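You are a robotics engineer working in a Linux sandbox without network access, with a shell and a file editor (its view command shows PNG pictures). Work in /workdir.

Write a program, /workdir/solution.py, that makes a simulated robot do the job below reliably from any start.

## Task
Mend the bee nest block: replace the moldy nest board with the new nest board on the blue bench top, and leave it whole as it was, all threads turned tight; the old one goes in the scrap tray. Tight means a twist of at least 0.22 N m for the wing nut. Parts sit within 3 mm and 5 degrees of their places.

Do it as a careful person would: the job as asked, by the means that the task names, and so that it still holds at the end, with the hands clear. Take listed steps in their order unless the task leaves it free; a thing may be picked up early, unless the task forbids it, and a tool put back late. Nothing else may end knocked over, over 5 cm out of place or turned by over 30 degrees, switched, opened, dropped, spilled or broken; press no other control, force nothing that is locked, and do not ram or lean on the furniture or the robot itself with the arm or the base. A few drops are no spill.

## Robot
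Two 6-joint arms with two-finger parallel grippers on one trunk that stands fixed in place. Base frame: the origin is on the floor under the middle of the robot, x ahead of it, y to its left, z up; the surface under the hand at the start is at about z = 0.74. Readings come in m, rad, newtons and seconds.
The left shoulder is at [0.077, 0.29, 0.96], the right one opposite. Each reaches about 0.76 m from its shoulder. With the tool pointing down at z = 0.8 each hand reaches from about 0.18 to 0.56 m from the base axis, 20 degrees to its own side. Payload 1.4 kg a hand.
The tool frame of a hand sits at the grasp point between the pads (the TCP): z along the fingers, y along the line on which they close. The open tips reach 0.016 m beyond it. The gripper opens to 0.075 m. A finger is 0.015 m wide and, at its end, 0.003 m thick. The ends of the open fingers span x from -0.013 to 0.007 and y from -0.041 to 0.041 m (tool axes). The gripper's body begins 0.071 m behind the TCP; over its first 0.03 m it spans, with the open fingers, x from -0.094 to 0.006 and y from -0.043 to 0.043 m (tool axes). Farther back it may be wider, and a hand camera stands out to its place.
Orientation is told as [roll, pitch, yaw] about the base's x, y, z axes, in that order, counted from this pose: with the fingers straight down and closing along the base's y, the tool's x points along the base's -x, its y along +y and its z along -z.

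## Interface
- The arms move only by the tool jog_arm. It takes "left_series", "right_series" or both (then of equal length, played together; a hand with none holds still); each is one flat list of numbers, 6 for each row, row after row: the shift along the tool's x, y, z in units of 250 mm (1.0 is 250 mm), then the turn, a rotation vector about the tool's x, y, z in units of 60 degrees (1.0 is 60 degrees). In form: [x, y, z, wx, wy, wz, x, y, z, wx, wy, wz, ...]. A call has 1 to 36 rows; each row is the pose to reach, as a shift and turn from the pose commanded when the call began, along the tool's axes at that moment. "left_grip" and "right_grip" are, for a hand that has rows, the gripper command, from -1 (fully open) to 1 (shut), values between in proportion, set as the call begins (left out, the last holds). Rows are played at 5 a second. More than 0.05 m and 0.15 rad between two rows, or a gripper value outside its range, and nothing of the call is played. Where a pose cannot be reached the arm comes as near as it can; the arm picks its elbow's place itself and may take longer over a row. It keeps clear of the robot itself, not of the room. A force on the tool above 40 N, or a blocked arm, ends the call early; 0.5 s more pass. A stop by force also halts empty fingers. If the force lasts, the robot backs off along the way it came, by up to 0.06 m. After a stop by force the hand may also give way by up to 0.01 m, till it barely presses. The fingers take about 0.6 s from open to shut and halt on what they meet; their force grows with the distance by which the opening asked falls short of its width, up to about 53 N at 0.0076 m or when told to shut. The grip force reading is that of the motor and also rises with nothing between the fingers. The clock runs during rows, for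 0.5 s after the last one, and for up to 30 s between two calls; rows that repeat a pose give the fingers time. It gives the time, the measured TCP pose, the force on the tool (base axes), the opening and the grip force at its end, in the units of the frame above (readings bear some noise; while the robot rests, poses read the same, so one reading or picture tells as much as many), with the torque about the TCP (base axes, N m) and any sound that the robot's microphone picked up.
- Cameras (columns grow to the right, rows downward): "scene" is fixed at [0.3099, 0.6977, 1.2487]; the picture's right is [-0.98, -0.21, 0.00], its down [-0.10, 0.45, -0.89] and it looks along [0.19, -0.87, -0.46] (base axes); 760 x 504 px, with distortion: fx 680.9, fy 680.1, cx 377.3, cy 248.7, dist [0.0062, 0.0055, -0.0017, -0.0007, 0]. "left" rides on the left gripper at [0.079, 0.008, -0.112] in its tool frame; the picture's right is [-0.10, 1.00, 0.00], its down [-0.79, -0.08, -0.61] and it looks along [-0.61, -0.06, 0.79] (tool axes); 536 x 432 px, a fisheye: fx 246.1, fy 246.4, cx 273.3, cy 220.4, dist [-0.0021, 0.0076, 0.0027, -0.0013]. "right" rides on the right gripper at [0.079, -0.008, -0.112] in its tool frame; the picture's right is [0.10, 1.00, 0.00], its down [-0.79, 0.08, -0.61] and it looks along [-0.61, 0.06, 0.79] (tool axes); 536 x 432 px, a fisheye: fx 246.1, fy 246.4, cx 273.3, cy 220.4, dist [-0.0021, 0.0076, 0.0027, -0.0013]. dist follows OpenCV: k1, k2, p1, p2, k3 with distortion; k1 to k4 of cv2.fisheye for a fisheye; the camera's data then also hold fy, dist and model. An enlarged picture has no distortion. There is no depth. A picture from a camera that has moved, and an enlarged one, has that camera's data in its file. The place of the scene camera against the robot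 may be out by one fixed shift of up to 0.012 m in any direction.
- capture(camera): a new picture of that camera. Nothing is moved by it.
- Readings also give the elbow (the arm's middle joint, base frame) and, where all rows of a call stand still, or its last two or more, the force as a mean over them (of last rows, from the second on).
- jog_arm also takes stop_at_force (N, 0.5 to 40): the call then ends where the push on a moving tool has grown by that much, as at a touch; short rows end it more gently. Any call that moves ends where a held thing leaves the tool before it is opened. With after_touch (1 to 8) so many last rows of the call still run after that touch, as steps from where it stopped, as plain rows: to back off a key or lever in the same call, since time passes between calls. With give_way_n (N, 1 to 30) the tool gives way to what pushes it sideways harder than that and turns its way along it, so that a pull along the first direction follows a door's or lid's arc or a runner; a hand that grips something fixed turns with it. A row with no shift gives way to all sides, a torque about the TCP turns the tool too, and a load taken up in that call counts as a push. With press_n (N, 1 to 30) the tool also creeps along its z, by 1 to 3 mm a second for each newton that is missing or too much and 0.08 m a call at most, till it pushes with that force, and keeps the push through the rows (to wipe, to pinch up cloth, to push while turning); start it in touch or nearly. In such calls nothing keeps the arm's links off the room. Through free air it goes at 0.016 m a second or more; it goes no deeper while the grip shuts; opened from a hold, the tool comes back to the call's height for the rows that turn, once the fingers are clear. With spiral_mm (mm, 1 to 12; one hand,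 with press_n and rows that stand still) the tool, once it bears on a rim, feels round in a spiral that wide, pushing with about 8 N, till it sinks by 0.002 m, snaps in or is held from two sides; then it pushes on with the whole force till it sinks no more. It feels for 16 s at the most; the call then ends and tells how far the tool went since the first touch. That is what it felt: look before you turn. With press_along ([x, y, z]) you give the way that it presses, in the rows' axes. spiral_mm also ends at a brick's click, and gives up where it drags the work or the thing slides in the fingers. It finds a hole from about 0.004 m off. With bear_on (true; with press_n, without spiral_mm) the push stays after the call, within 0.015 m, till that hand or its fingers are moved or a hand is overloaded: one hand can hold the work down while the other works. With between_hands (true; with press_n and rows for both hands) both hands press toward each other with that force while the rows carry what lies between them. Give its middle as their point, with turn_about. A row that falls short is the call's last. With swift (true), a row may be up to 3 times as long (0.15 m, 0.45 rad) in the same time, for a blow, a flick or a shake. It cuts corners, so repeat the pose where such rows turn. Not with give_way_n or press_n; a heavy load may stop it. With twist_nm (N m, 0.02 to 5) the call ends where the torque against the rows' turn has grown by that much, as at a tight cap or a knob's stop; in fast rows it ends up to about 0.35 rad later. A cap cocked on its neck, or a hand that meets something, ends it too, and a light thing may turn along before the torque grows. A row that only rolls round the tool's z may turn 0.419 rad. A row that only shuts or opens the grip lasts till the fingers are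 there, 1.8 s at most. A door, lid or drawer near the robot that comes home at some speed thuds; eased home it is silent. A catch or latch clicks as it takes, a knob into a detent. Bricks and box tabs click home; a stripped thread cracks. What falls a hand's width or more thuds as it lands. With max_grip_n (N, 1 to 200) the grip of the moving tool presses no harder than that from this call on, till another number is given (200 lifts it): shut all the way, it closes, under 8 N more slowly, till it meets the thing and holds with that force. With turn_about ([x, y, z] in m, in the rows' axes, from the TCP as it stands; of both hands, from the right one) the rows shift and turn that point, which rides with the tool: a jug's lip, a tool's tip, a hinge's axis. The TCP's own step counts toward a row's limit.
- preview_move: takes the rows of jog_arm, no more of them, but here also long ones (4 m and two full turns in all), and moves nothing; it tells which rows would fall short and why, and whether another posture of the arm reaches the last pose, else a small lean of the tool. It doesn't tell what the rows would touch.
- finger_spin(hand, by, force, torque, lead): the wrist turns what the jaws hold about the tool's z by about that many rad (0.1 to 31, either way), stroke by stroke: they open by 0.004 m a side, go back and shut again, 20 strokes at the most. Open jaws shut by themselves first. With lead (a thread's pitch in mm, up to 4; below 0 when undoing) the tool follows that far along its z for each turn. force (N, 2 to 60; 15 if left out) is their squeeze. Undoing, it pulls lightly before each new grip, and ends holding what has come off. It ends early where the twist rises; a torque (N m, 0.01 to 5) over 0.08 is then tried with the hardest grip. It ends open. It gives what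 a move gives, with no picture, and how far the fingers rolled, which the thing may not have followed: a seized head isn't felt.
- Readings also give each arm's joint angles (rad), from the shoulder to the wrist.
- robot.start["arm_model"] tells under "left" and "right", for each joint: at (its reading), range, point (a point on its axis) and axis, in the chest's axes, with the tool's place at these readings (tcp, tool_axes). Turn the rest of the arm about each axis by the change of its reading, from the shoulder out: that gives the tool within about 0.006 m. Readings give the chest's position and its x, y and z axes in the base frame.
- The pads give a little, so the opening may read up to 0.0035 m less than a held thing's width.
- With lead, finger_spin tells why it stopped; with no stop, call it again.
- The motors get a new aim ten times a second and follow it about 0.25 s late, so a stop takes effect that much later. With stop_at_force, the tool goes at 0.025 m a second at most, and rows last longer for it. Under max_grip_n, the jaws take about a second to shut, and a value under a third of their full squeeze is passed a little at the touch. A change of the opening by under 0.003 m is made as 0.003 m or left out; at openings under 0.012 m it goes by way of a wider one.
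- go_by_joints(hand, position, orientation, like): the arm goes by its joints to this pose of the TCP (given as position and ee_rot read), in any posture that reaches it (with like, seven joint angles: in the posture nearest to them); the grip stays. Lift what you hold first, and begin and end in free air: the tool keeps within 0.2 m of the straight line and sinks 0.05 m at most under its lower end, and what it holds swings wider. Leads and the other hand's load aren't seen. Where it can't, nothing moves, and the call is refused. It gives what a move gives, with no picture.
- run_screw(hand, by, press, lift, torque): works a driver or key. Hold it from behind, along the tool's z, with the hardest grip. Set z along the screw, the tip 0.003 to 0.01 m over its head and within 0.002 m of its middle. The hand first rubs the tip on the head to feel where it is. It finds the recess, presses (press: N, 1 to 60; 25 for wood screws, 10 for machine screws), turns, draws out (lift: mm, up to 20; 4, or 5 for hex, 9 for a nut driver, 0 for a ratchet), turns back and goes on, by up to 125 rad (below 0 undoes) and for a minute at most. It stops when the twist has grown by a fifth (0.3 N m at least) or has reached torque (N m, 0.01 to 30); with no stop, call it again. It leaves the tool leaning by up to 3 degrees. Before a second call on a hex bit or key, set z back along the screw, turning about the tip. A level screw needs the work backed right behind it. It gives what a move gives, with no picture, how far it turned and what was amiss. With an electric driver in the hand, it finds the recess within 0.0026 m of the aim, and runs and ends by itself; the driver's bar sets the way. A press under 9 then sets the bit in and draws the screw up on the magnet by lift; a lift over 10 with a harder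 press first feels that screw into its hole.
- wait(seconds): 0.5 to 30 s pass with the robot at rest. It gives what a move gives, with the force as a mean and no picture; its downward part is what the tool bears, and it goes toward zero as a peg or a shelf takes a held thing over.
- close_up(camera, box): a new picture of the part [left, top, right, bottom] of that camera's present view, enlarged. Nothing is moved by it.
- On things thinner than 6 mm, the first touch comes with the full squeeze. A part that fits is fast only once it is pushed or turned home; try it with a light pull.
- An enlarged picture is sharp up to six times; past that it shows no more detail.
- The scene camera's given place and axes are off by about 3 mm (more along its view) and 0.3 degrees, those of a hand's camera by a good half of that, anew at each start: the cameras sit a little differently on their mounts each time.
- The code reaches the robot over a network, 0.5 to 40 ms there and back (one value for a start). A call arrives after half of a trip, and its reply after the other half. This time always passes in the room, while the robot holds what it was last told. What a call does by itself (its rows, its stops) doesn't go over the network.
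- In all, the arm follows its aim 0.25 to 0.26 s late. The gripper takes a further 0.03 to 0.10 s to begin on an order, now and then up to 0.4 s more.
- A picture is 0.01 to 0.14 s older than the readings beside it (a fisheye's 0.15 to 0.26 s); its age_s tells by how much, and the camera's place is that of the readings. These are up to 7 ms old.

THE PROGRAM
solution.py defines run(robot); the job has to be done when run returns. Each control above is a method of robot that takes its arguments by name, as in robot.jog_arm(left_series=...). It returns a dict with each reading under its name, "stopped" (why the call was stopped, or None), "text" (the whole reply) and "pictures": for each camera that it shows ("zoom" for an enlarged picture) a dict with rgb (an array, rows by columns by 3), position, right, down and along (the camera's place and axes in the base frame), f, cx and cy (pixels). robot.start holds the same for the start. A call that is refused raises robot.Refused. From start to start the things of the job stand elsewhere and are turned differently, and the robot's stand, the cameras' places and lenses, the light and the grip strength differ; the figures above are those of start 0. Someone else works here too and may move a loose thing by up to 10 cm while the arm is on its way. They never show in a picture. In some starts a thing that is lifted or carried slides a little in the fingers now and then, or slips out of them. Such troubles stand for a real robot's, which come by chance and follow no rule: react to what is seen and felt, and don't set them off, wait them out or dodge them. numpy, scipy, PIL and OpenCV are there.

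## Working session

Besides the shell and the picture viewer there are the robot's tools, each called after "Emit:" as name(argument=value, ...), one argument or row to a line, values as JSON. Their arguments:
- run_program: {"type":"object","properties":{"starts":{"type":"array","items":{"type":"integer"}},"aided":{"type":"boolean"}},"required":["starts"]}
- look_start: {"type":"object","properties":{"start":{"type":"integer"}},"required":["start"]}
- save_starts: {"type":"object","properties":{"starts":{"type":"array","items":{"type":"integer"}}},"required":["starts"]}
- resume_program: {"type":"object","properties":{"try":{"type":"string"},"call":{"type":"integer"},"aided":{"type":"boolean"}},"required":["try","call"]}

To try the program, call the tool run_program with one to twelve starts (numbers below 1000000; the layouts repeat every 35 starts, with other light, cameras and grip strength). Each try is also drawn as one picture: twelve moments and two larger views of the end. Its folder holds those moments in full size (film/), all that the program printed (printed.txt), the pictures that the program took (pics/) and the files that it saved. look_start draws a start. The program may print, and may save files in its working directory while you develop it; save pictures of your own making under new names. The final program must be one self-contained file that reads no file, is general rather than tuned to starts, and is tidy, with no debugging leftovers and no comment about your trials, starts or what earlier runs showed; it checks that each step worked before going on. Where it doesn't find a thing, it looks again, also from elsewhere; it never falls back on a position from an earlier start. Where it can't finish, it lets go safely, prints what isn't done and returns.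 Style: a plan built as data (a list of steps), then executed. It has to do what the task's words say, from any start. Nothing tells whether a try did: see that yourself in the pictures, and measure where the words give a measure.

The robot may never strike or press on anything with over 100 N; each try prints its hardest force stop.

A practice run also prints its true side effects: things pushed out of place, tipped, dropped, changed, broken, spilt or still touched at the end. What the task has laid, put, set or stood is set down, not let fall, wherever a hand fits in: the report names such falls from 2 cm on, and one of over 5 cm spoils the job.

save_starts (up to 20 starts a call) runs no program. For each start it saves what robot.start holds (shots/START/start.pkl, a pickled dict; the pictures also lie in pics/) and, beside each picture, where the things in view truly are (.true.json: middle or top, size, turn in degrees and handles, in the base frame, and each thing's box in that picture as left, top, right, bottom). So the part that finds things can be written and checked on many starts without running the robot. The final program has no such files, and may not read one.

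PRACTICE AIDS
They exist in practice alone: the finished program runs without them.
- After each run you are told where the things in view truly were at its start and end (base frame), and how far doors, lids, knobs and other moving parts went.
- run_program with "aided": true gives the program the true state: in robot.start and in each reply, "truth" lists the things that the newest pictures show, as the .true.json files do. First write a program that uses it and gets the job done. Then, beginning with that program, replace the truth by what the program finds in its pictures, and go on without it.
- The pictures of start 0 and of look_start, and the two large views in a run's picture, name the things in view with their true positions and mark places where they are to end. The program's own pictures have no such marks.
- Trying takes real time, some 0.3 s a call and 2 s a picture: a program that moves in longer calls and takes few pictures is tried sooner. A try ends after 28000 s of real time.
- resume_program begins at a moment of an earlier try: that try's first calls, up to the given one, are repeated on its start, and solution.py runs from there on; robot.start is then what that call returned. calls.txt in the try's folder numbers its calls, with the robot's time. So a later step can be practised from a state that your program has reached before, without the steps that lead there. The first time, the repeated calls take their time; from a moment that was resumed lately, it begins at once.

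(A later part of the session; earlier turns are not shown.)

```bash
cd /workdir; cat dev/src/a_* dev/src/b_* dev/src/c_*
```

```text
"""Mend the bee nest block: swap its moldy board for the new one and bolt it up again."""
import itertools

import cv2
import numpy as np
from scipy import linalg, ndimage
from scipy.spatial import ConvexHull
from scipy.spatial.transform import Rotation

MM = 0.001
DEG = np.pi / 180

BENCH_Z = 0.74
FOOT = np.array([190, 100, 22]) * MM
BOARD = np.array([150, 58, 15]) * MM
ROOF = np.array([160, 58, 16]) * MM
TRAY = np.array([215, 125, 22]) * MM
NUT = np.array([34, 13, 19]) * MM
SIZES = {"foot": FOOT, "board": BOARD, "roof": ROOF, "tray": TRAY, "nut": NUT}
TRAY_FLOOR = 4 * MM
BOARD_COUNT = 5
RIBS = np.array([[-29, -25.5], [-17.75, -14.25], [-6.5, 6.5], [14.25, 17.75], [25.5, 29]]) * MM
GROOVE_FLOOR = 7 * MM
ROD_X = 58 * MM
ROD_TOP = 129 * MM
HOLE_RADIUS = 3.3 * MM
SEAT = FOOT[2] + BOARD_COUNT * BOARD[2] + ROOF[2]
HUB_RADIUS = 6.5 * MM
HUB_HEIGHT = 9 * MM
WING = np.array([[5, 1], [10.9, 3], [16.95, 11], [16.95, 17.1], [13.8, 19.1], [8.85, 17.2], [5.25, 9]]) * MM
WING_THICKNESS = 3.1 * MM
PITCH = 1 * MM
THREAD_LENGTH = 6 * MM
FULL_OPENING = 75 * MM
BLOCK_WEIGHT = 5.0


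class Trouble(Exception):
    """A step did not work."""


# ---------------------------------------------------------------- poses (4 x 4 matrices)

inv = np.linalg.inv


def pose(position=(0, 0, 0), turn=(0, 0, 0)):
    """The pose with this position and this rotation vector or rotation matrix."""
    T = np.eye(4)
    T[:3, :3] = turn if np.ndim(turn) == 2 else Rotation.from_rotvec(turn).as_matrix()
    T[:3, 3] = position
    return T


def nudge(six):
    return pose(six[:3], six[3:])


def as_six(T):
    """Position and rotation vector of a pose, or of each of several."""
    return np.concatenate([T[..., :3, 3], Rotation.from_matrix(T[..., :3, :3]).as_rotvec()], -1)


def twist(T, goal):
    """The shift and the turn, in base axes, that lead from a pose to another."""
    turn = Rotation.from_matrix(goal[..., :3, :3] @ T[..., :3, :3].swapaxes(-1, -2)).as_rotvec()
    return np.concatenate([goal[..., :3, 3] - T[..., :3, 3], turn], -1)


def level(x, y, z, yaw):
    return pose((x, y, z), (0, 0, yaw))


def raised(T, dz):
    return pose((0, 0, dz)) @ T


def turned(T, yaw):
    return T @ level(0, 0, 0, yaw)


def both_ways(T):
    return np.array([T, turned(T, np.pi)])


def distance(A, B):
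    return np.linalg.norm(A[..., :3, 3] - B[..., :3, 3], axis=-1)


def yaw_of(T):
    return np.arctan2(T[1, 0], T[0, 0])


def tilt_of(T):
    return np.arccos(np.clip(T[2, 2], -1, 1))


def wrap(angle, period=2 * np.pi):
    return (angle + period / 2) % period - period / 2


def carry(T, points):
    return np.asarray(points) @ T[..., :3, :3].swapaxes(-1, -2) + T[..., None, :3, 3]


def unit(v):
    return v / np.linalg.norm(v, axis=-1, keepdims=True)


def corners(low, high):
    return np.array(list(itertools.product(*zip(low, high))))


def box(size):
    """The corners of a box that stands on the origin."""
    return corners(size * [-0.5, -0.5, 0], size * [0.5, 0.5, 1])


def lattice(*axes):
    return np.stack(np.meshgrid(*axes, indexing="ij"), -1)


def gap_to_box(points, T, size):
    """How far points are outside a box that stands on a pose."""
    out = np.abs(carry(inv(T), points) - size * [0, 0, 0.5]) - size / 2
    return np.linalg.norm(out.clip(0), axis=-1) + out.max(-1).clip(None, 0)


# ---------------------------------------------------------------- shapes

class Shape:
    """Points on a thing's edges, and the convex solids that it is made of.

    A row of `marks` holds a point, the edge's direction there and, where it is
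    known, the direction toward the brighter side. A solid is a list of planes.
    """

    def __init__(self, marks=(), solids=()):
        self.marks = np.reshape(marks, (-1, 3, 3))
        self.solids = list(solids)

    def __add__(self, other):
        return Shape(np.concatenate([self.marks, other.marks]), self.solids + other.solids)

    def at(self, T):
        marks = self.marks @ T[:3, :3].T
        marks[:, 0] += T[:3, 3]
        return Shape(marks, [planes @ inv(T) for planes in self.solids])

    def blank(self, margin=0.0):
        """The same solids, grown by the margin, as something that only hides."""
        return Shape(solids=[planes - [0, 0, 0, margin] for planes in self.solids])

    def hides(self, points, eye):
        hidden = np.zeros(len(points), bool)
        for planes in self.solids:
            outside = points @ planes[:, :3].T + planes[:, 3] + 0.15 * MM
            rate = (eye - points) @ planes[:, :3].T + 1e-12
            enter = np.where(rate < 0, -outside / rate, 0).max(1)
            leave = np.where(rate > 0, -outside / rate, 1).min(1)
            hidden |= np.maximum(enter, 0) < np.minimum(leave, 1)
        return hidden

    def seen_from(self, eye):
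        return self.marks[~self.hides(self.marks[:, 0], eye)]


def solid(points):
    return Shape(solids=[np.unique(ConvexHull(points).equations.round(9), axis=0)])


def line(a, b, step, bright=(0, 0, 0)):
    a, b = np.array(a, float), np.array(b, float)
    n = max(1, round(np.linalg.norm(b - a) / step))
    return Shape([[a + (b - a) * (k + 0.5) / n, unit(b - a), bright] for k in range(n)])


def circle(centre, radius, count, bright=0):
    rays = [np.array([np.cos(a), np.sin(a), 0]) for a in np.arange(count) * 2 * np.pi / count]
    return Shape([[centre + radius * r, (-r[1], r[0], 0), bright * r] for r in rays])


def total(shapes):
    return sum(shapes, Shape())


def cuboid(size, step=4 * MM):
    points = box(size)
    edges = [line(a, b, step) for a, b in itertools.combinations(points, 2) if (a != b).sum() == 1]
    return total(edges) + solid(points)


def holes(height):
    return total(circle((x, 0, height), HOLE_RADIUS, 12, 1) for x in (-ROD_X, ROD_X))


def board_shape():
    x, y, z = BOARD * [0.5, 0.5, 1]
    shape = holes(z) + solid(corners((-x, -y, 0), (x, y, GROOVE_FLOOR + MM)))
    for a, b in RIBS:
        shape += solid(corners((-x, a, 0), (x, b, z)))
        for side, inward in ((a, 1), (b, -1)):
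            outer = abs(side) > y - MM
            shape += line((-x, side, z), (x, side, z), (4 if outer else 9) * MM, (0, 0 if outer else inward, 0))
        shape += total(line((end, a, z), (end, b, z), 1.8 * MM) for end in (-x, x))
    for s in (-1, 1):
        shape += line((-x, s * y, 0), (x, s * y, 0), 6 * MM) + line((s * x, -y, 0), (s * x, y, 0), 4 * MM)
    return shape


def nut_shape():
    rim = circle((0, 0, HUB_HEIGHT), HUB_RADIUS, 32)
    shape = rim + circle((0, 0, HUB_HEIGHT), HOLE_RADIUS, 20) + circle((0, 0, 0), HUB_RADIUS, 10)
    shape += solid(np.vstack([rim.marks[::2, 0], rim.marks[::2, 0] * [1, 1, 0]]))
    for end in (-1, 1):
        faces = [[(end * x, side * WING_THICKNESS / 2, z) for x, z in WING] for side in (-1, 1)]
        shape += solid(faces[0] + faces[1])
        shape += total(line(a, b, 1.3 * MM) for face in faces for a, b in zip(face[1:], face[2:]))
        shape += total(line(a, b, 1.3 * MM) for a, b in list(zip(*faces))[2:])
    return shape


def tray_shape():
    x, y, z = TRAY * [0.5, 0.5, 1]
    r = 12 * MM
    sides = [line((r - x, s * y, z), (x - r, s * y, z), 5 * MM) + line((s * x, r - y, z), (s * x, y - r, z), 5 * MM)
             for s in (-1, 1)]
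    return total(sides)


RODS = total(solid(corners((x - 3 * MM, -3 * MM, 0), (x + 3 * MM, 3 * MM, ROD_TOP))) for x in (-ROD_X, ROD_X))
SHAPES = {"foot": cuboid(FOOT) + RODS, "board": board_shape(), "roof": cuboid(ROOF) + holes(ROOF[2]),
          "nut": nut_shape(), "tray": tray_shape()}
BULK = {**SHAPES, "board": solid(box(BOARD))}


def fingertip_outline(side):
    """The outline that the hand's camera sees of a fully open finger."""
    def spot(x, out, z):
        return np.array([x * MM, side * (FULL_OPENING / 2 + out * MM), z * MM])

    knee, heel = spot(7.8, 6.1, -13), spot(-5.9, 0, 14.8)
    return (line(spot(7.8, 1.25, 14.8), knee, 2 * MM, (0, side, 0))
            + line(knee, spot(7.8, 17.2, -40), 2 * MM, (0, side, 0))
            + line(spot(5, 0, 14.8), heel, 1.5 * MM, (0, 0, 1))
            + line(heel, spot(-28.1, 0, -15), 2 * MM, (-1, 0, 0)))


def finger(side, opening):
    """The corners of a finger in the tool frame."""
    points = [(7, 0, 16), (-4, 0, 16), (7, 3, 16), (-4, 3, 16), (9, 0, -71), (-80, 0, -71),
              (9, 26, -60), (-80, 26, -60), (9, 26, -71), (-80, 0, -60)]
    return (np.array(points) * MM + [0, opening / 2, 0]) * [1, side, 1]


def hand_shape(opening):
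    body = corners(np.array([-94, -50, -200]) * MM, np.array([8, 50, -58]) * MM)
    return solid(finger(-1, opening)) + solid(finger(1, opening)) + solid(body)


def hand_points(opening):
    """Points all over the underside of the hand: fingers, body, wrist and camera."""
    tip, root = lattice([7, 1, -5], [0, 3], [16]), lattice([9, -35, -80], [0, 26], [-60])
    one = np.linspace(tip, root, 5).reshape(-1, 3) + [0, opening / 2 / MM, 0]
    body = lattice(np.linspace(-94, 8, 5), np.linspace(-50, 50, 5), [-62]).reshape(-1, 3)
    wrist = lattice([-100, -45, 10], [-50, 0, 50], [-130, -220]).reshape(-1, 3)
    camera = 30 * unit(lattice([-1, 0, 1], [-1, 0, 1], [0.1, 1.2]).reshape(-1, 3)) + [85, 0, -118]
    return np.vstack([one, one * [1, -1, 1], body, wrist, camera]) * MM

# ---------------------------------------------------------------- pictures

class Picture:
    def __init__(self, data):
        self.rgb = cv2.GaussianBlur(np.asarray(data["rgb"], np.float32), (0, 0), 0.7)
        self.focal = np.array([data["f"], data.get("fy", data["f"])])
        self.centre = np.array([data["cx"], data["cy"]]) - 0.5
        self.fisheye = data["dist"] if data.get("model") == "fisheye" else None
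        axes = np.array([data["right"], data["down"], data["along"]]).T
        self.told_pose = pose(data["position"], Rotation.from_matrix(axes).as_matrix())

    def project(self, points):
        """The pixels of points that are given in the camera's frame."""
        if self.fisheye is None:
            flat = points[..., :2] / np.maximum(points[..., 2:], MM)
        else:
            radius = np.linalg.norm(points[..., :2], axis=-1, keepdims=True) + 1e-12
            angle = np.arctan2(radius, points[..., 2:])
            bent = angle * np.polyval([*self.fisheye[::-1], 1], np.minimum(angle, 1.3) ** 2)
            flat = points[..., :2] * bent / radius
        return flat * self.focal + self.centre

    def covers(self, pixels, margin=4):
        size = np.array(self.rgb.shape[1::-1])
        inside = ((pixels > margin) & (pixels < size - 1 - margin)).all(-1)
        if self.fisheye is not None:
            inside &= np.linalg.norm((pixels - self.centre) / self.focal, axis=-1) < 1.04
        return inside

    def colours(self, pixels):
        return cv2.remap(self.rgb, pixels.astype(np.float32), None, cv2.INTER_LINEAR,
                         borderMode=cv2.BORDER_REPLICATE)


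class Edges:
    """What a picture shows across the visible edges of a shape, with the shape at a given pose."""

    STEP = 0.5

    def __init__(self, picture, shape, T):
        marks = shape.seen_from(inv(T)[:3, 3])
        marks = marks[picture.covers(picture.project(carry(T, marks[:, 0])))]
        if len(marks) < 12:
            raise Trouble("the thing is out of view")
        points = marks[:, 0]
        self.picture = picture
        self.pixels = picture.project(carry(T, points))
        slope = np.stack([picture.project(carry(T, points + 1e-5 * axis)) - self.pixels for axis in np.eye(3)], 2) / 1e-5
        self.along = unit(np.einsum("nij,nj->ni", slope, marks[:, 1]) + 1e-9)
        self.across = self.along[:, ::-1] * [1, -1]
        pull = np.einsum("ni,nij->nj", self.across, slope)
        self.sign = np.sign((pull * marks[:, 2]).sum(1))
        self.jacobian = np.hstack([pull, np.cross(points, pull)])

    def steps(self, reach):
        """The step in colour at offsets up to `reach` px across each edge, and its contrast from 0 to 1."""
        offsets = np.arange(-reach - 1, reach + 1.1, self.STEP)
        spots = self.pixels[:, None] + offsets[:, None] * self.across[:, None]
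        profile = np.mean([self.picture.colours(spots + s * self.along[:, None]) for s in (-1, 0, 1)], 0)
        change = profile[:, 2:] - profile[:, :-2]
        step = np.linalg.norm(change, axis=2)
        step[change.sum(2) * self.sign[:, None] < 0] = 0
        relative = (step / (profile[:, 1:-1].mean(2) + 40)) ** 2
        return offsets[1:-1], step, relative / (relative + 0.07 ** 2)

    def nearest(self, window):
        """The offset and the contrast of the likeliest edge near each mark."""
        offsets, step, contrast = self.steps(np.ceil(2 * window))
        peak = (step[:, 1:-1] >= step[:, :-2]) & (step[:, 1:-1] > step[:, 2:])
        merit = peak * np.sqrt(step[:, 1:-1]) * contrast[:, 1:-1] * np.exp(-0.5 * (offsets[1:-1] / window) ** 2)
        n, k = np.arange(len(merit)), merit.argmax(1) + 1
        a, b, c = step[n, k - 1], step[n, k], step[n, k + 1]
        shift = np.clip(0.5 * (a - c) / np.minimum(a - 2 * b + c, -1e-6), -1, 1)
        return offsets[k] + shift * self.STEP, contrast[n, k] * peak[n, k - 1]


def search_pose(picture, shape, T, spread):
    """Anneal a swarm of poses around T; the best ones, no two alike."""
    edges = Edges(picture, shape, T)
    reach = np.linalg.norm(edges.jacobian * spread, axis=1).mean()
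    offsets, step, contrast = edges.steps(np.ceil(3.5 * reach + 3))
    contrast = (contrast * (step >= ndimage.maximum_filter1d(step, 3, axis=1))).astype(np.float32)
    first = np.arange(len(contrast)) * len(offsets)
    random = np.random.default_rng(0)
    swarm, scale = np.zeros((1, 6)), 1.0
    while True:
        width = max(0.22 * reach * scale, 0.9)
        kernel = np.exp(-0.5 * (np.arange(-round(6 * width), round(6 * width) + 1) * Edges.STEP / width) ** 2)
        field = ndimage.grey_dilation(contrast, structure=kernel[None] - 1).clip(0)
        born = swarm[random.integers(len(swarm), size=5000)] + random.normal(size=(5000, 6)) * spread * scale
        swarm = np.vstack([swarm, born])
        shifts = (swarm @ edges.jacobian.T).astype(np.float32)
        cells = np.rint((shifts - offsets[0]) / Edges.STEP).clip(0, len(offsets) - 1).astype(int)
        score = field.ravel()[cells + first].mean(1) - 0.002 * ((swarm / spread) ** 2).sum(1)
        best = np.argsort(-score)[:120]
        swarm, shifts = swarm[best], shifts[best]
        if reach * scale < 2:
            break
        scale *= 0.5
    chosen = []
    for k in range(len(swarm)):
        if len(chosen) < 3 and all(np.std(shifts[k] - shifts[j]) > 2.5 for j in chosen):
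            chosen.append(k)
    return [T @ nudge(swarm[k]) for k in chosen]


class Fit:
    """A shape's pose in the camera's frame, drawn onto the edges of a picture.

    Its quality is the share of edges found, lengthwise or crosswise, whichever is less.
    """

    def __init__(self, picture, shape, T, guess, spread):
        prior = np.diag(1 / (2 * spread) ** 2)
        for window in (4, 3, 2, 1.5, 1.2):
            edges = Edges(picture, shape, T)
            offset, contrast = edges.nearest(window)
            back, move = as_six(inv(T) @ guess), np.zeros(6)
            for _ in range(4):
                miss = offset - edges.jacobian @ move
                weighted = edges.jacobian.T * (contrast / (1 + (miss / (0.4 * window)) ** 2))
                information = weighted @ edges.jacobian + prior
                move = np.linalg.solve(information, weighted @ offset + prior @ back)
            T = T @ nudge(move)
        self.pose, self.edges = T, edges
        self.covariance = inv(information)
        self.hits = contrast * np.exp(-0.5 * (miss / 0.7) ** 2)
        shares = unit(edges.jacobian[:, :2] + 1e-9) ** 2
        self.quality = (self.hits @ shares / (shares.sum(0) + 1)).min()


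def fit_shape(picture, shape, guesses, spread):
    """The best fit near any of the guessed poses; `spread` is their error (x, y, z, and turn about each)."""
    spread = np.array(spread, float)
    fits = []
    for guess in guesses:
        try:
            fits += [Fit(picture, shape, T, guess, spread) for T in search_pose(picture, shape, guess, spread)]
        except Trouble:
            pass
    return max(fits, key=lambda fit: fit.quality, default=None)


# ---------------------------------------------------------------- kinematics

TOOL_DOWN = np.diag([-1.0, 1.0, -1.0])


class Chain:
    """The six joints of an arm. All methods take one posture or pose, or several."""

    def __init__(self, start, side):
        model = start["arm_model"][side]
        moving = [k for k, (low, high) in enumerate(model["range"]) if high > low]
        chest = pose(start["chest position"])
        self.at = np.array(model["at"])[moving]
        self.range = np.array(model["range"])[moving].T
        self.points = carry(chest, np.array(model["point"])[moving])
        self.axes = unit(np.array(model["axis"])[moving])
        self.tool = chest @ pose(model["tcp"], Rotation.from_matrix(np.transpose(model["tool_axes"])).as_matrix())
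        self.screws = np.zeros((6, 4, 4))
        self.screws[:, :3, :3] = np.cross(np.eye(3), self.axes[:, None])
        self.screws[:, :3, 3] = np.cross(self.points, self.axes)

    def _walk(self, q):
        T, axes, points = np.broadcast_to(np.eye(4), q.shape[:-1] + (4, 4)), [], []
        for k, screw in enumerate(self.screws):
            axes.append(T[..., :3, :3] @ self.axes[k])
            points.append(T[..., :3, :3] @ self.points[k] + T[..., :3, 3])
            angle = (q[..., k] - self.at[k])[..., None, None]
            T = T @ (np.eye(4) + np.sin(angle) * screw + (1 - np.cos(angle)) * (screw @ screw))
        T, axes, points = T @ self.tool, np.stack(axes, -2), np.stack(points, -2)
        return T, np.concatenate([np.cross(axes, T[..., None, :3, 3] - points), axes], -1).swapaxes(-1, -2)

    def forward(self, q):
        return self._walk(np.asarray(q))[0]

    def jacobian(self, q):
        return self._walk(np.asarray(q))[1]

    def bearing(self, T):
        """The direction from the shoulder's upright axis to a pose."""
        return np.arctan2(T[..., 1, 3] - self.points[0, 1], T[..., 0, 3] - self.points[0, 0])

    def inverse(self, goal):
        """The elbow-up posture at a pose; NaN where the arm is too short."""
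        count, goal = np.shape(goal)[:-2], np.reshape(goal, (-1, 4, 4))
        swing = wrap(self.bearing(goal) - self.bearing(self.tool))
        heading = np.arctan2(-goal[..., 0, 1], goal[..., 1, 1]) - np.arctan2(-self.tool[0, 1], self.tool[1, 1])
        q = np.tile(self.at, (len(goal), 1))
        q[..., 0] += swing * np.sign(self.axes[0, 2])
        q[..., 5] += (heading - swing) * np.sign(self.axes[5, 2])
        for _ in range(16):
            T, J = self._walk(q)
            miss = twist(T, goal)
            if np.abs(miss).max() < 1e-6:
                break
            Jt = J.swapaxes(-1, -2)
            step = np.linalg.solve(Jt @ J + 1e-5 * np.eye(6), Jt @ miss[..., None])[..., 0]
            q += step / np.maximum(1, np.abs(step).max(-1, keepdims=True) / 0.4)
        q[..., 5] = wrap(q[..., 5])
        q[np.abs(miss).max(-1) > 1e-4] = np.nan
        return q.reshape(count + (6,))

    def approach(self, q, goal, tolerance, freedom, load=np.eye(4)):
        """The posture near q that best trades the distance of the tool's load from a pose against each joint's turn."""
        T, J = self._walk(np.asarray(q))
        J[:3] += np.cross(J[3:].T, (T @ load - T)[:3, 3]).T
        for_goal, miss = J / tolerance[:, None], twist(T @ load, goal) / tolerance
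        return q + np.linalg.solve(for_goal.T @ for_goal + np.diag(freedom ** -2.0), for_goal.T @ miss)

    def slack(self, q, offsets):
        """How far, in rad, a posture is from the ends of the joints and from a straight elbow."""
        ends = np.minimum(q - offsets - self.range[0], self.range[1] - q + offsets).min(-1)
        return np.nan_to_num(np.minimum(ends, 0.5 * (q[..., 2] - 0.3)), nan=-1)
```

```bash
cd /workdir; cat dev/src/d_* dev/src/e_*
```

```text
# ---------------------------------------------------------------- what is known, and how well

class Belief:
    """A Kalman filter over the errors of both arms and the places of the things."""

    def __init__(self):
        self.mean = np.zeros(0)
        self.covariance = np.zeros((0, 0))

    def add(self, mean, sigma):
        self.mean = np.append(self.mean, mean)
        self.covariance = linalg.block_diag(self.covariance, np.diag(np.square(sigma)))
        return np.arange(len(self.mean) - len(mean), len(self.mean))

    def copy(self, source, target):
        """Make some entries a copy of others, so that later news about the arms corrects both."""
        order = np.arange(len(self.mean))
        order[target] = source
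        self.mean, self.covariance = self.mean[order], self.covariance[np.ix_(order, order)]

    def loosen(self, index, sigma):
        self.covariance[index, index] += np.square(sigma)

    def fade(self, index, keep, sigma):
        """Keep only a share of what is known about these entries."""
        self.mean[index] *= keep
        self.covariance[index] *= keep[:, None]
        self.covariance[:, index] *= keep
        self.loosen(index, sigma * np.sqrt(1 - keep ** 2))

    def linearise(self, index, function, x):
        """A function of some entries at x: its value, its slope and its covariance."""
        value = function(x)
        slope = np.transpose([function(x + 1e-6 * axis) - value for axis in np.eye(len(x))]) / 1e-6
        return value, slope, slope @ self.covariance[np.ix_(index, index)] @ slope.T

    def update(self, index, residual, noise):
        """Draw residual(entries) toward zero, unless that would be too great a surprise."""
        mean = self.mean
        for _ in range(3):
            miss, slope, spread = self.linearise(index, residual, mean[index])
            news = slope @ (mean - self.mean)[index] - miss
            gain = self.covariance[:, index] @ slope.T @ inv(spread + noise)
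            mean = self.mean + gain @ news
        self.surprise = news @ inv(spread + noise) @ news
        if self.surprise > 45:
            return False
        self.mean = mean
        self.covariance = self.covariance - gain @ (spread + noise) @ gain.T
        return True


# ---------------------------------------------------------------- moving an arm

FRICTION = np.array([5, 13.5, 7.5, 6, 7, 6]) * 1e-3
SAG = np.array([0, 0, -3, 0, 0, 0]) * 1e-3
PLAY = np.array([2.7, 1.5, 1.3, 1.2, 1.7, 1.1]) * 1e-3
BEND, WOBBLE = 2.5e-3, 1.3e-3
STIFFNESS = np.array([80, 80, 80, 10, 10, 10])
FAST, STEADY, SLOW, CREEP = 36 * MM, 22 * MM, 8 * MM, 3 * MM
TOUCH, UP = np.zeros(3), np.array([0, 0, 1.0])


def six(shift, turn):
    return np.repeat([shift, turn], 3)


def eased(rows):
    """Shares of a path, one for each row, that start and end gently."""
    count = int(np.ceil(rows)) + 2
    k = np.arange(1, count + 1)
    pace = np.minimum(np.minimum(k, k[::-1]), 3)
    return np.cumsum(pace) / pace.sum()


def strides(poses):
    """The lengths of the steps between poses; a turn counts as it shows a sixth of a metre away."""
    steps = twist(poses[:-1], poses[1:]).reshape(-1, 2, 3)
    return (np.linalg.norm(steps, axis=2) / [1, 6]).max(1)


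class Arm:
    """An arm, moved by true poses: its joints' offsets, play and friction are learnt and allowed for."""

    def __init__(self, robot, side, belief):
        self.robot, self.side, self.belief = robot, side, belief
        self.sign = 1 if side == "left" else -1
        self.chain = Chain(robot.start, side)
        self.offsets = belief.add(np.zeros(6), np.full(6, 0.03))
        self.bend = belief.add(np.zeros(6), np.full(6, BEND))
        self.wobble = belief.add(np.zeros(6), np.full(6, WOBBLE))
        self.play = belief.add(PLAY, 0.3 * PLAY)
        self.mount = belief.add(np.zeros(6), six(2 * MM, 0.003))
        self.errors = np.concatenate([self.offsets, self.bend, self.wobble, self.play, self.mount])
        self.friction, self.sag, self.lag = FRICTION.copy(), SAG.copy(), np.zeros(6)
        self.motors, self.command = self.chain.at, None
        self.fingers_found = self.calibrated = False
        self.read(robot.start)
        self.whole_view = Picture(robot.start["pictures"][side])
        self.told_mount = inv(self.chain.forward(self.motors)) @ self.whole_view.told_pose

    def read(self, reply):
        """Take in a reply; the joint angles and the pose each make up for the other's rounding."""
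        turn = Rotation.from_euler("xyz", reply[self.side + "_ee_rot"]).as_matrix() @ TOOL_DOWN
        told = pose(reply[self.side + "_position"], turn)
        angles = np.delete(reply[self.side + "_joint angles"], 2)
        self.pass_through(self.chain.approach(angles, told, six(0.18 * MM, 7e-4), np.full(6, 6e-4)))
        self.opening = reply[self.side + "_width"]
        self.twist = reply[self.side + "_wrist_torque"][2]

    def pass_through(self, motors):
        """Each link trails its motor within the gear's play, and grows less well known as it turns."""
        gone = motors - self.motors
        self.lag = np.clip(self.lag + gone / PLAY, -1, 1)
        self.belief.fade(self.bend, np.exp(-np.abs(gone) / 0.8), BEND)
        self.belief.fade(self.wobble, np.exp(-np.abs(gone) / 0.02), WOBBLE)
        self.motors = motors

    def joints(self, errors=None):
        errors = self.belief.mean[self.errors] if errors is None else errors
        offsets, bend, wobble, play, _ = errors.reshape(5, 6)
        return self.motors + offsets + bend + wobble - play * self.lag

    def pose(self):
        return self.chain.forward(self.joints())

    def camera(self, errors=None):
        errors = self.belief.mean[self.errors] if errors is None else errors
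        return self.chain.forward(self.joints(errors)) @ self.told_mount @ nudge(errors[-6:])

    def slack(self, poses):
        return self.chain.slack(self.chain.inverse(poses), self.belief.mean[self.offsets])

    def sees(self, points):
        return self.whole_view.covers(self.whole_view.project(carry(inv(self.camera()), points)))

    def view(self, picture, motors):
        """A whole picture that was taken at these motor angles, placed by all that is known of the arm by now."""
        tool = self.chain.forward(motors + self.belief.mean[self.offsets])
        return View(picture, tool @ self.told_mount @ nudge(self.belief.mean[self.mount]),
                    hand_shape(FULL_OPENING).blank(2 * MM).at(tool))

    def photo(self, points=None, margin=12):
        """The camera's whole view, or a close-up of these points."""
        if points is None:
            return Picture(self.robot.capture(camera=self.side)["pictures"][self.side])
        size = np.array(self.whole_view.rgb.shape[1::-1])
        pixels = self.whole_view.project(carry(inv(self.camera()), points)).clip(0, size)
        low, high = pixels.min(0) - margin, pixels.max(0) + margin
        span = np.clip((high - low).max(), 110, 330)
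        corner = np.clip((low + high - span) / 2, 0, size - span)
        reply = self.robot.close_up(camera=self.side, box=[int(v) for v in (*corner, *(corner + span))])
        return Picture(reply["pictures"]["zoom"])

    def find_fingers(self):
        """Learn from the open fingers' outline how the camera sits on the hand."""
        picture = self.photo(carry(self.pose(), corners((-0.03, -0.06, -0.04), (0.008, 0.06, 0.016))), 4)
        outline = fingertip_outline(1) + fingertip_outline(-1)
        fit = fit_shape(picture, outline, [inv(self.told_mount)], six(2 * MM, 0.003))
        return fit is not None and fit.quality > 0.5 and self.belief.update(
            self.mount, lambda x: as_six(inv(self.told_mount @ nudge(x) @ fit.pose)),
            fit.covariance + np.diag(six(0.3 * MM, 0.003) ** 2))

    def anchor(self):
        """Make the pose that is read the commanded one."""
        motors = np.clip(self.motors, *(self.chain.range + [[0.003], [-0.003]]))
        T = self.chain.forward(motors)
        turn = Rotation.from_matrix(T[:3, :3] @ TOOL_DOWN).as_euler("xyz")
        self.read(self.robot.go_by_joints(hand=self.side, position=T[:3, 3].tolist(), orientation=turn.tolist(),
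                                          like=np.insert(motors, 2, 0).tolist()))
        self.command = motors

    def send(self, commands, via=(), **options):
        """Play joint commands as rows of jog_arm; False if they ended at the twist that was asked for."""
        for first in range(0, len(commands), 36):
            if self.command is None:
                self.anchor()
            batch = np.clip(commands[first:first + 36], *(self.chain.range + [[0.003], [-0.003]]))
            rows = as_six(inv(self.chain.forward(self.command)) @ self.chain.forward(batch))
            for before, row in zip(rows[:, 3:], rows[1:, 3:]):
                if before @ row < -4:
                    row -= 2 * np.pi * unit(row)
            steps = np.linalg.norm(np.diff(rows, axis=0, prepend=0).reshape(-1, 2, 3), axis=2)
            swift = {"swift": True} if (steps > [0.049, 0.147]).any() else {}
            series = (rows / six(0.25, 60 * DEG)).ravel().tolist()
            self.reply = self.robot.jog_arm(**{self.side + "_series": series}, **swift, **options)
            self.command = batch[-1]
            if self.reply["stopped"] or "out of reach" in self.reply["text"]:
                self.read(self.reply)
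                self.command = None
                if "torque" in (self.reply["stopped"] or "") and "twist_nm" in options:
                    return False
                raise Trouble(f"the {self.side} arm stopped short: {self.reply['stopped'] or 'out of reach'}")
        for motors in via:
            self.pass_through(motors)
        self.read(self.reply)
        return True

    def ways(self, path):
        """The direction in which each joint runs at each posture of a path; 0 for one that stays."""
        ways, farthest, since = np.zeros_like(path), self.joints(), np.zeros(6, int)
        for k, posture in enumerate(path):
            for j, gone in enumerate(posture - farthest):
                onward, clear = gone * ways[k, j] > 0, abs(gone) > 1e-3
                if clear and not onward:
                    ways[since[j]:, j] = np.sign(gone)
                if clear or onward:
                    farthest[j], since[j] = posture[j], k + 1
        return ways

    def follow(self, path, rest=2, push=None, **options):
        """Run through true postures.

        In contact, `push` is the force (base axes) to press with beyond what the path itself causes.
        """
        if np.isnan(path).any():
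            raise Trouble(f"the {self.side} arm cannot reach there")
        path = np.vstack([path] + [path[-1]] * rest)
        ways, before = self.ways(path), self.motors
        motors = before + path - self.joints() + (ways - self.lag) * np.abs(ways) * self.belief.mean[self.play]
        commands = motors + self.sag + ways * self.friction
        if push is not None:
            commands += np.einsum("nij,i->nj", self.chain.jacobian(path)[:, :3], push) / STIFFNESS
        if not self.send(commands, motors[:-2 - rest], **options):
            return False
        if push is None:
            short = np.clip(motors[-1] - self.motors, -0.008, 0.008) * (np.abs(self.motors - before) > 0.003)
            self.sag += 0.2 * short
            self.friction = np.clip(self.friction + 0.1 * short * ways[-1], 0.5 * FRICTION, 1.6 * FRICTION)
        return True

    def line(self, goal, pace=SLOW, **options):
        """Move the tool straight to a pose."""
        start = self.pose()
        way = as_six(inv(start) @ goal)
        shares = eased(strides(np.array([start, goal]))[0] / pace)
        return self.follow(self.chain.inverse([start @ nudge(way * share) for share in shares]), **options)

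    def run_along(self, trail, pace, **options):
        """Move along a close sequence of postures."""
        gone = np.append(0, np.cumsum(strides(self.chain.forward(trail)) + 1e-9))
        marks = eased(gone[-1] / pace) * gone[-1]
        return self.follow(np.transpose([np.interp(marks, gone, angles) for angles in trail.T]), **options)

    def settle(self, goal, tolerance, **options):
        for _ in range(3):
            if distance(self.pose(), goal) < tolerance:
                break
            self.line(goal, **options)

    def relax(self):
        """Stay here, with no push left in the joints."""
        self.send(np.array([self.motors + self.sag] * 2))

    def grip(self, opening):
        self.send(np.array([self.motors + self.sag] * 4), **{self.side + "_grip": 1 - 2 * opening / FULL_OPENING})

    def dipped(self, depth):
        """The posture with the tool lowered by the shoulder alone, which is the truest way down."""
        q = self.joints()
        q[1] -= depth / self.chain.jacobian(q)[2, 1]
        return q

    def dip(self, depth):
        self.follow(np.linspace(self.joints(), self.dipped(depth), 4)[1:], push=TOUCH)


# ---------------------------------------------------------------- the bench from above

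CELL = 4 * MM
GRID = lattice(np.arange(0.08, 0.84, CELL), np.arange(-0.64, 0.64, CELL), [BENCH_Z])[:, :, 0]
HUES = {"roof": 18 * DEG, "board": 56 * DEG, "foot": 56 * DEG, "tray": 78 * DEG}


def on_grid(field, points):
    """The values of a map at these points."""
    cells = np.rint((points[..., :2] - GRID[0, 0, :2]) / CELL).astype(int).clip(0, np.array(field.shape) - 1)
    return field[cells[..., 0], cells[..., 1]]


def tones(colours):
    """Redness, yellowness and brightness, as logarithms."""
    r, g, b = np.moveaxis(np.log(colours + 4), -1, 0)
    return np.stack([r - g, g - b, g], -1)


def likeness(tone, hue):
    """From 0 to 1, how well the tones of a map match a hue or, with none, stand out from the bench."""
    strength = np.linalg.norm(tone[..., :2], axis=2)
    if hue is None:
        light = np.nan_to_num(tone[..., 2])
        return np.clip(np.maximum(strength / 0.1, np.abs(light - ndimage.median_filter(light, 15)) / 0.15) - 1, 0, 1)
    off = np.abs(np.arctan2(tone[..., 1], tone[..., 0]) - hue)
    return np.clip((13 * DEG - off) / (5 * DEG), 0, 1) * np.clip((strength - 0.22) / 0.1, 0, 1)


class View:
    """A whole picture of a hand's camera, laid out over the bench, which is the bluest wide thing in it."""

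    def __init__(self, picture, camera, hand):
        self.picture, self.camera, self.hand = picture, camera, hand
        self.bench = np.zeros(3)
        middle = np.linalg.norm(GRID[..., :2] - carry(camera, [(0, 0, 0.4)])[0, :2], axis=2) < 0.3
        sample = self.plane(0)[middle]
        sample = sample[np.isfinite(sample[:, 0])]
        warmth = sample[:, :2].sum(1)
        self.bench = np.median(sample[warmth <= np.percentile(warmth, 20)], 0)
        for _ in range(3):
            self.bench = np.median(sample[np.linalg.norm(sample[:, :2] - self.bench[:2], axis=1) < 0.07], 0)

    def plane(self, height, cover=Shape()):
        """The tones at this height over each cell, against those of the bench; NaN where unseen."""
        points = GRID + [0, 0, height]
        pixels = self.picture.project(carry(inv(self.camera), points))
        seen = self.picture.covers(pixels)
        seen[seen] = ~(self.hand + cover).hides(points[seen], self.camera[:3, 3])
        return np.where(seen[..., None], tones(self.picture.colours(pixels)) - self.bench, np.nan)

    def candidates(self, size, hue, height, cover):
        """Where on the bench a rectangle of this size and hue shows best at this height, the best first."""
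        like = likeness(self.plane(height, cover), hue)
        span = np.arange(-36, 37) * CELL
        patch = lattice(span, span, [0.0])[:, :, 0]
        yaws, scores = np.arange(0, 180, 5) * DEG, []
        for yaw in yaws:
            gap = gap_to_box(patch, level(0, 0, -0.5, yaw), np.append(size[:2], 1))
            inside, around = gap < 0, (gap > 3 * MM) & (gap < 20 * MM)
            scores.append(cv2.filter2D(np.nan_to_num(like, nan=0.35), -1, inside / inside.sum())
                          - cv2.filter2D(np.nan_to_num(like, nan=0.1), -1, around / around.sum()))
        score, yaw = np.max(scores, 0), yaws[np.argmax(scores, 0)]
        peaks = np.argwhere((score == ndimage.maximum_filter(score, int(size[0] / CELL / 2) + 5)) & (score > 0.33))
        return [level(*GRID[cell], yaw[cell]) for cell in sorted(map(tuple, peaks), key=lambda cell: -score[cell])]

    def tops(self):
        """The cells that show nothing but the blue top, and those that show that or the grey one beside it."""
        tone = self.plane(0)
        blue = (np.linalg.norm(tone[..., :2], axis=2) < 0.11) & (tone[..., 2] > -0.9) & (tone[..., 2] < 0.35)
        grey = (np.linalg.norm(tone[..., :2] - 0.12, axis=2) < 0.06) & (tone[..., 2] > -0.5) & (tone[..., 2] < 0.3)
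        return ndimage.median_filter(blue, 3), ndimage.median_filter(blue | grey, 3)


class Map:
    """Where the bench is bare, and how high whatever else stands on it can be."""

    STOREY = 20 * MM

    def __init__(self, views, things):
        self.bare, seen = np.zeros((2, *GRID.shape[:2]), bool)
        filled = np.ones(GRID.shape[:2] + (16,), bool)
        for thing in things:
            self.bare |= gap_to_box(GRID, level(*thing.pose()[:2, 3], 0, yaw_of(thing.pose())),
                                    np.append(thing.size[:2], 1)) < 10 * MM
        known = total(solid(thing.corners()) for thing in things).blank(8 * MM)
        for view in views:
            eye, (blue, plain) = view.camera[:3, 3], view.tops()
            self.bare |= blue
            seen |= plain
            explained = plain | known.hides(GRID.reshape(-1, 3), eye).reshape(plain.shape)
            for k in range(12):
                behind = eye + (GRID - eye) / (1 - k * self.STOREY / (eye[2] - BENCH_Z))
                filled[..., k] &= ~on_grid(explained, behind)
        regions, _ = ndimage.label(ndimage.binary_opening(self.bare, iterations=2))
        self.bare = regions == np.bincount(regions.ravel())[1:].argmax() + 1
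        filled &= np.cumsum(self.bare | ndimage.binary_opening(seen, iterations=6), axis=0)[..., None] > 0
        filled = ndimage.binary_opening(np.logical_and.accumulate(filled, axis=2), np.ones((3, 3, 1)))
        self.room = ndimage.distance_transform_edt(self.bare) * CELL
        spacing = (CELL, CELL, self.STOREY)
        self.gaps = (ndimage.distance_transform_edt(~filled, spacing) - ndimage.distance_transform_edt(filled, spacing))

    def gap(self, points):
        """How far points are from whatever else stands on the bench."""
        storey = (points[..., 2] - BENCH_Z) / self.STOREY - 0.5
        cells = [*np.moveaxis((points[..., :2] - GRID[0, 0, :2]) / CELL, -1, 0), storey]
        return ndimage.map_coordinates(self.gaps, cells, order=1, mode="nearest") + (storey - 15).clip(0) * self.STOREY
```

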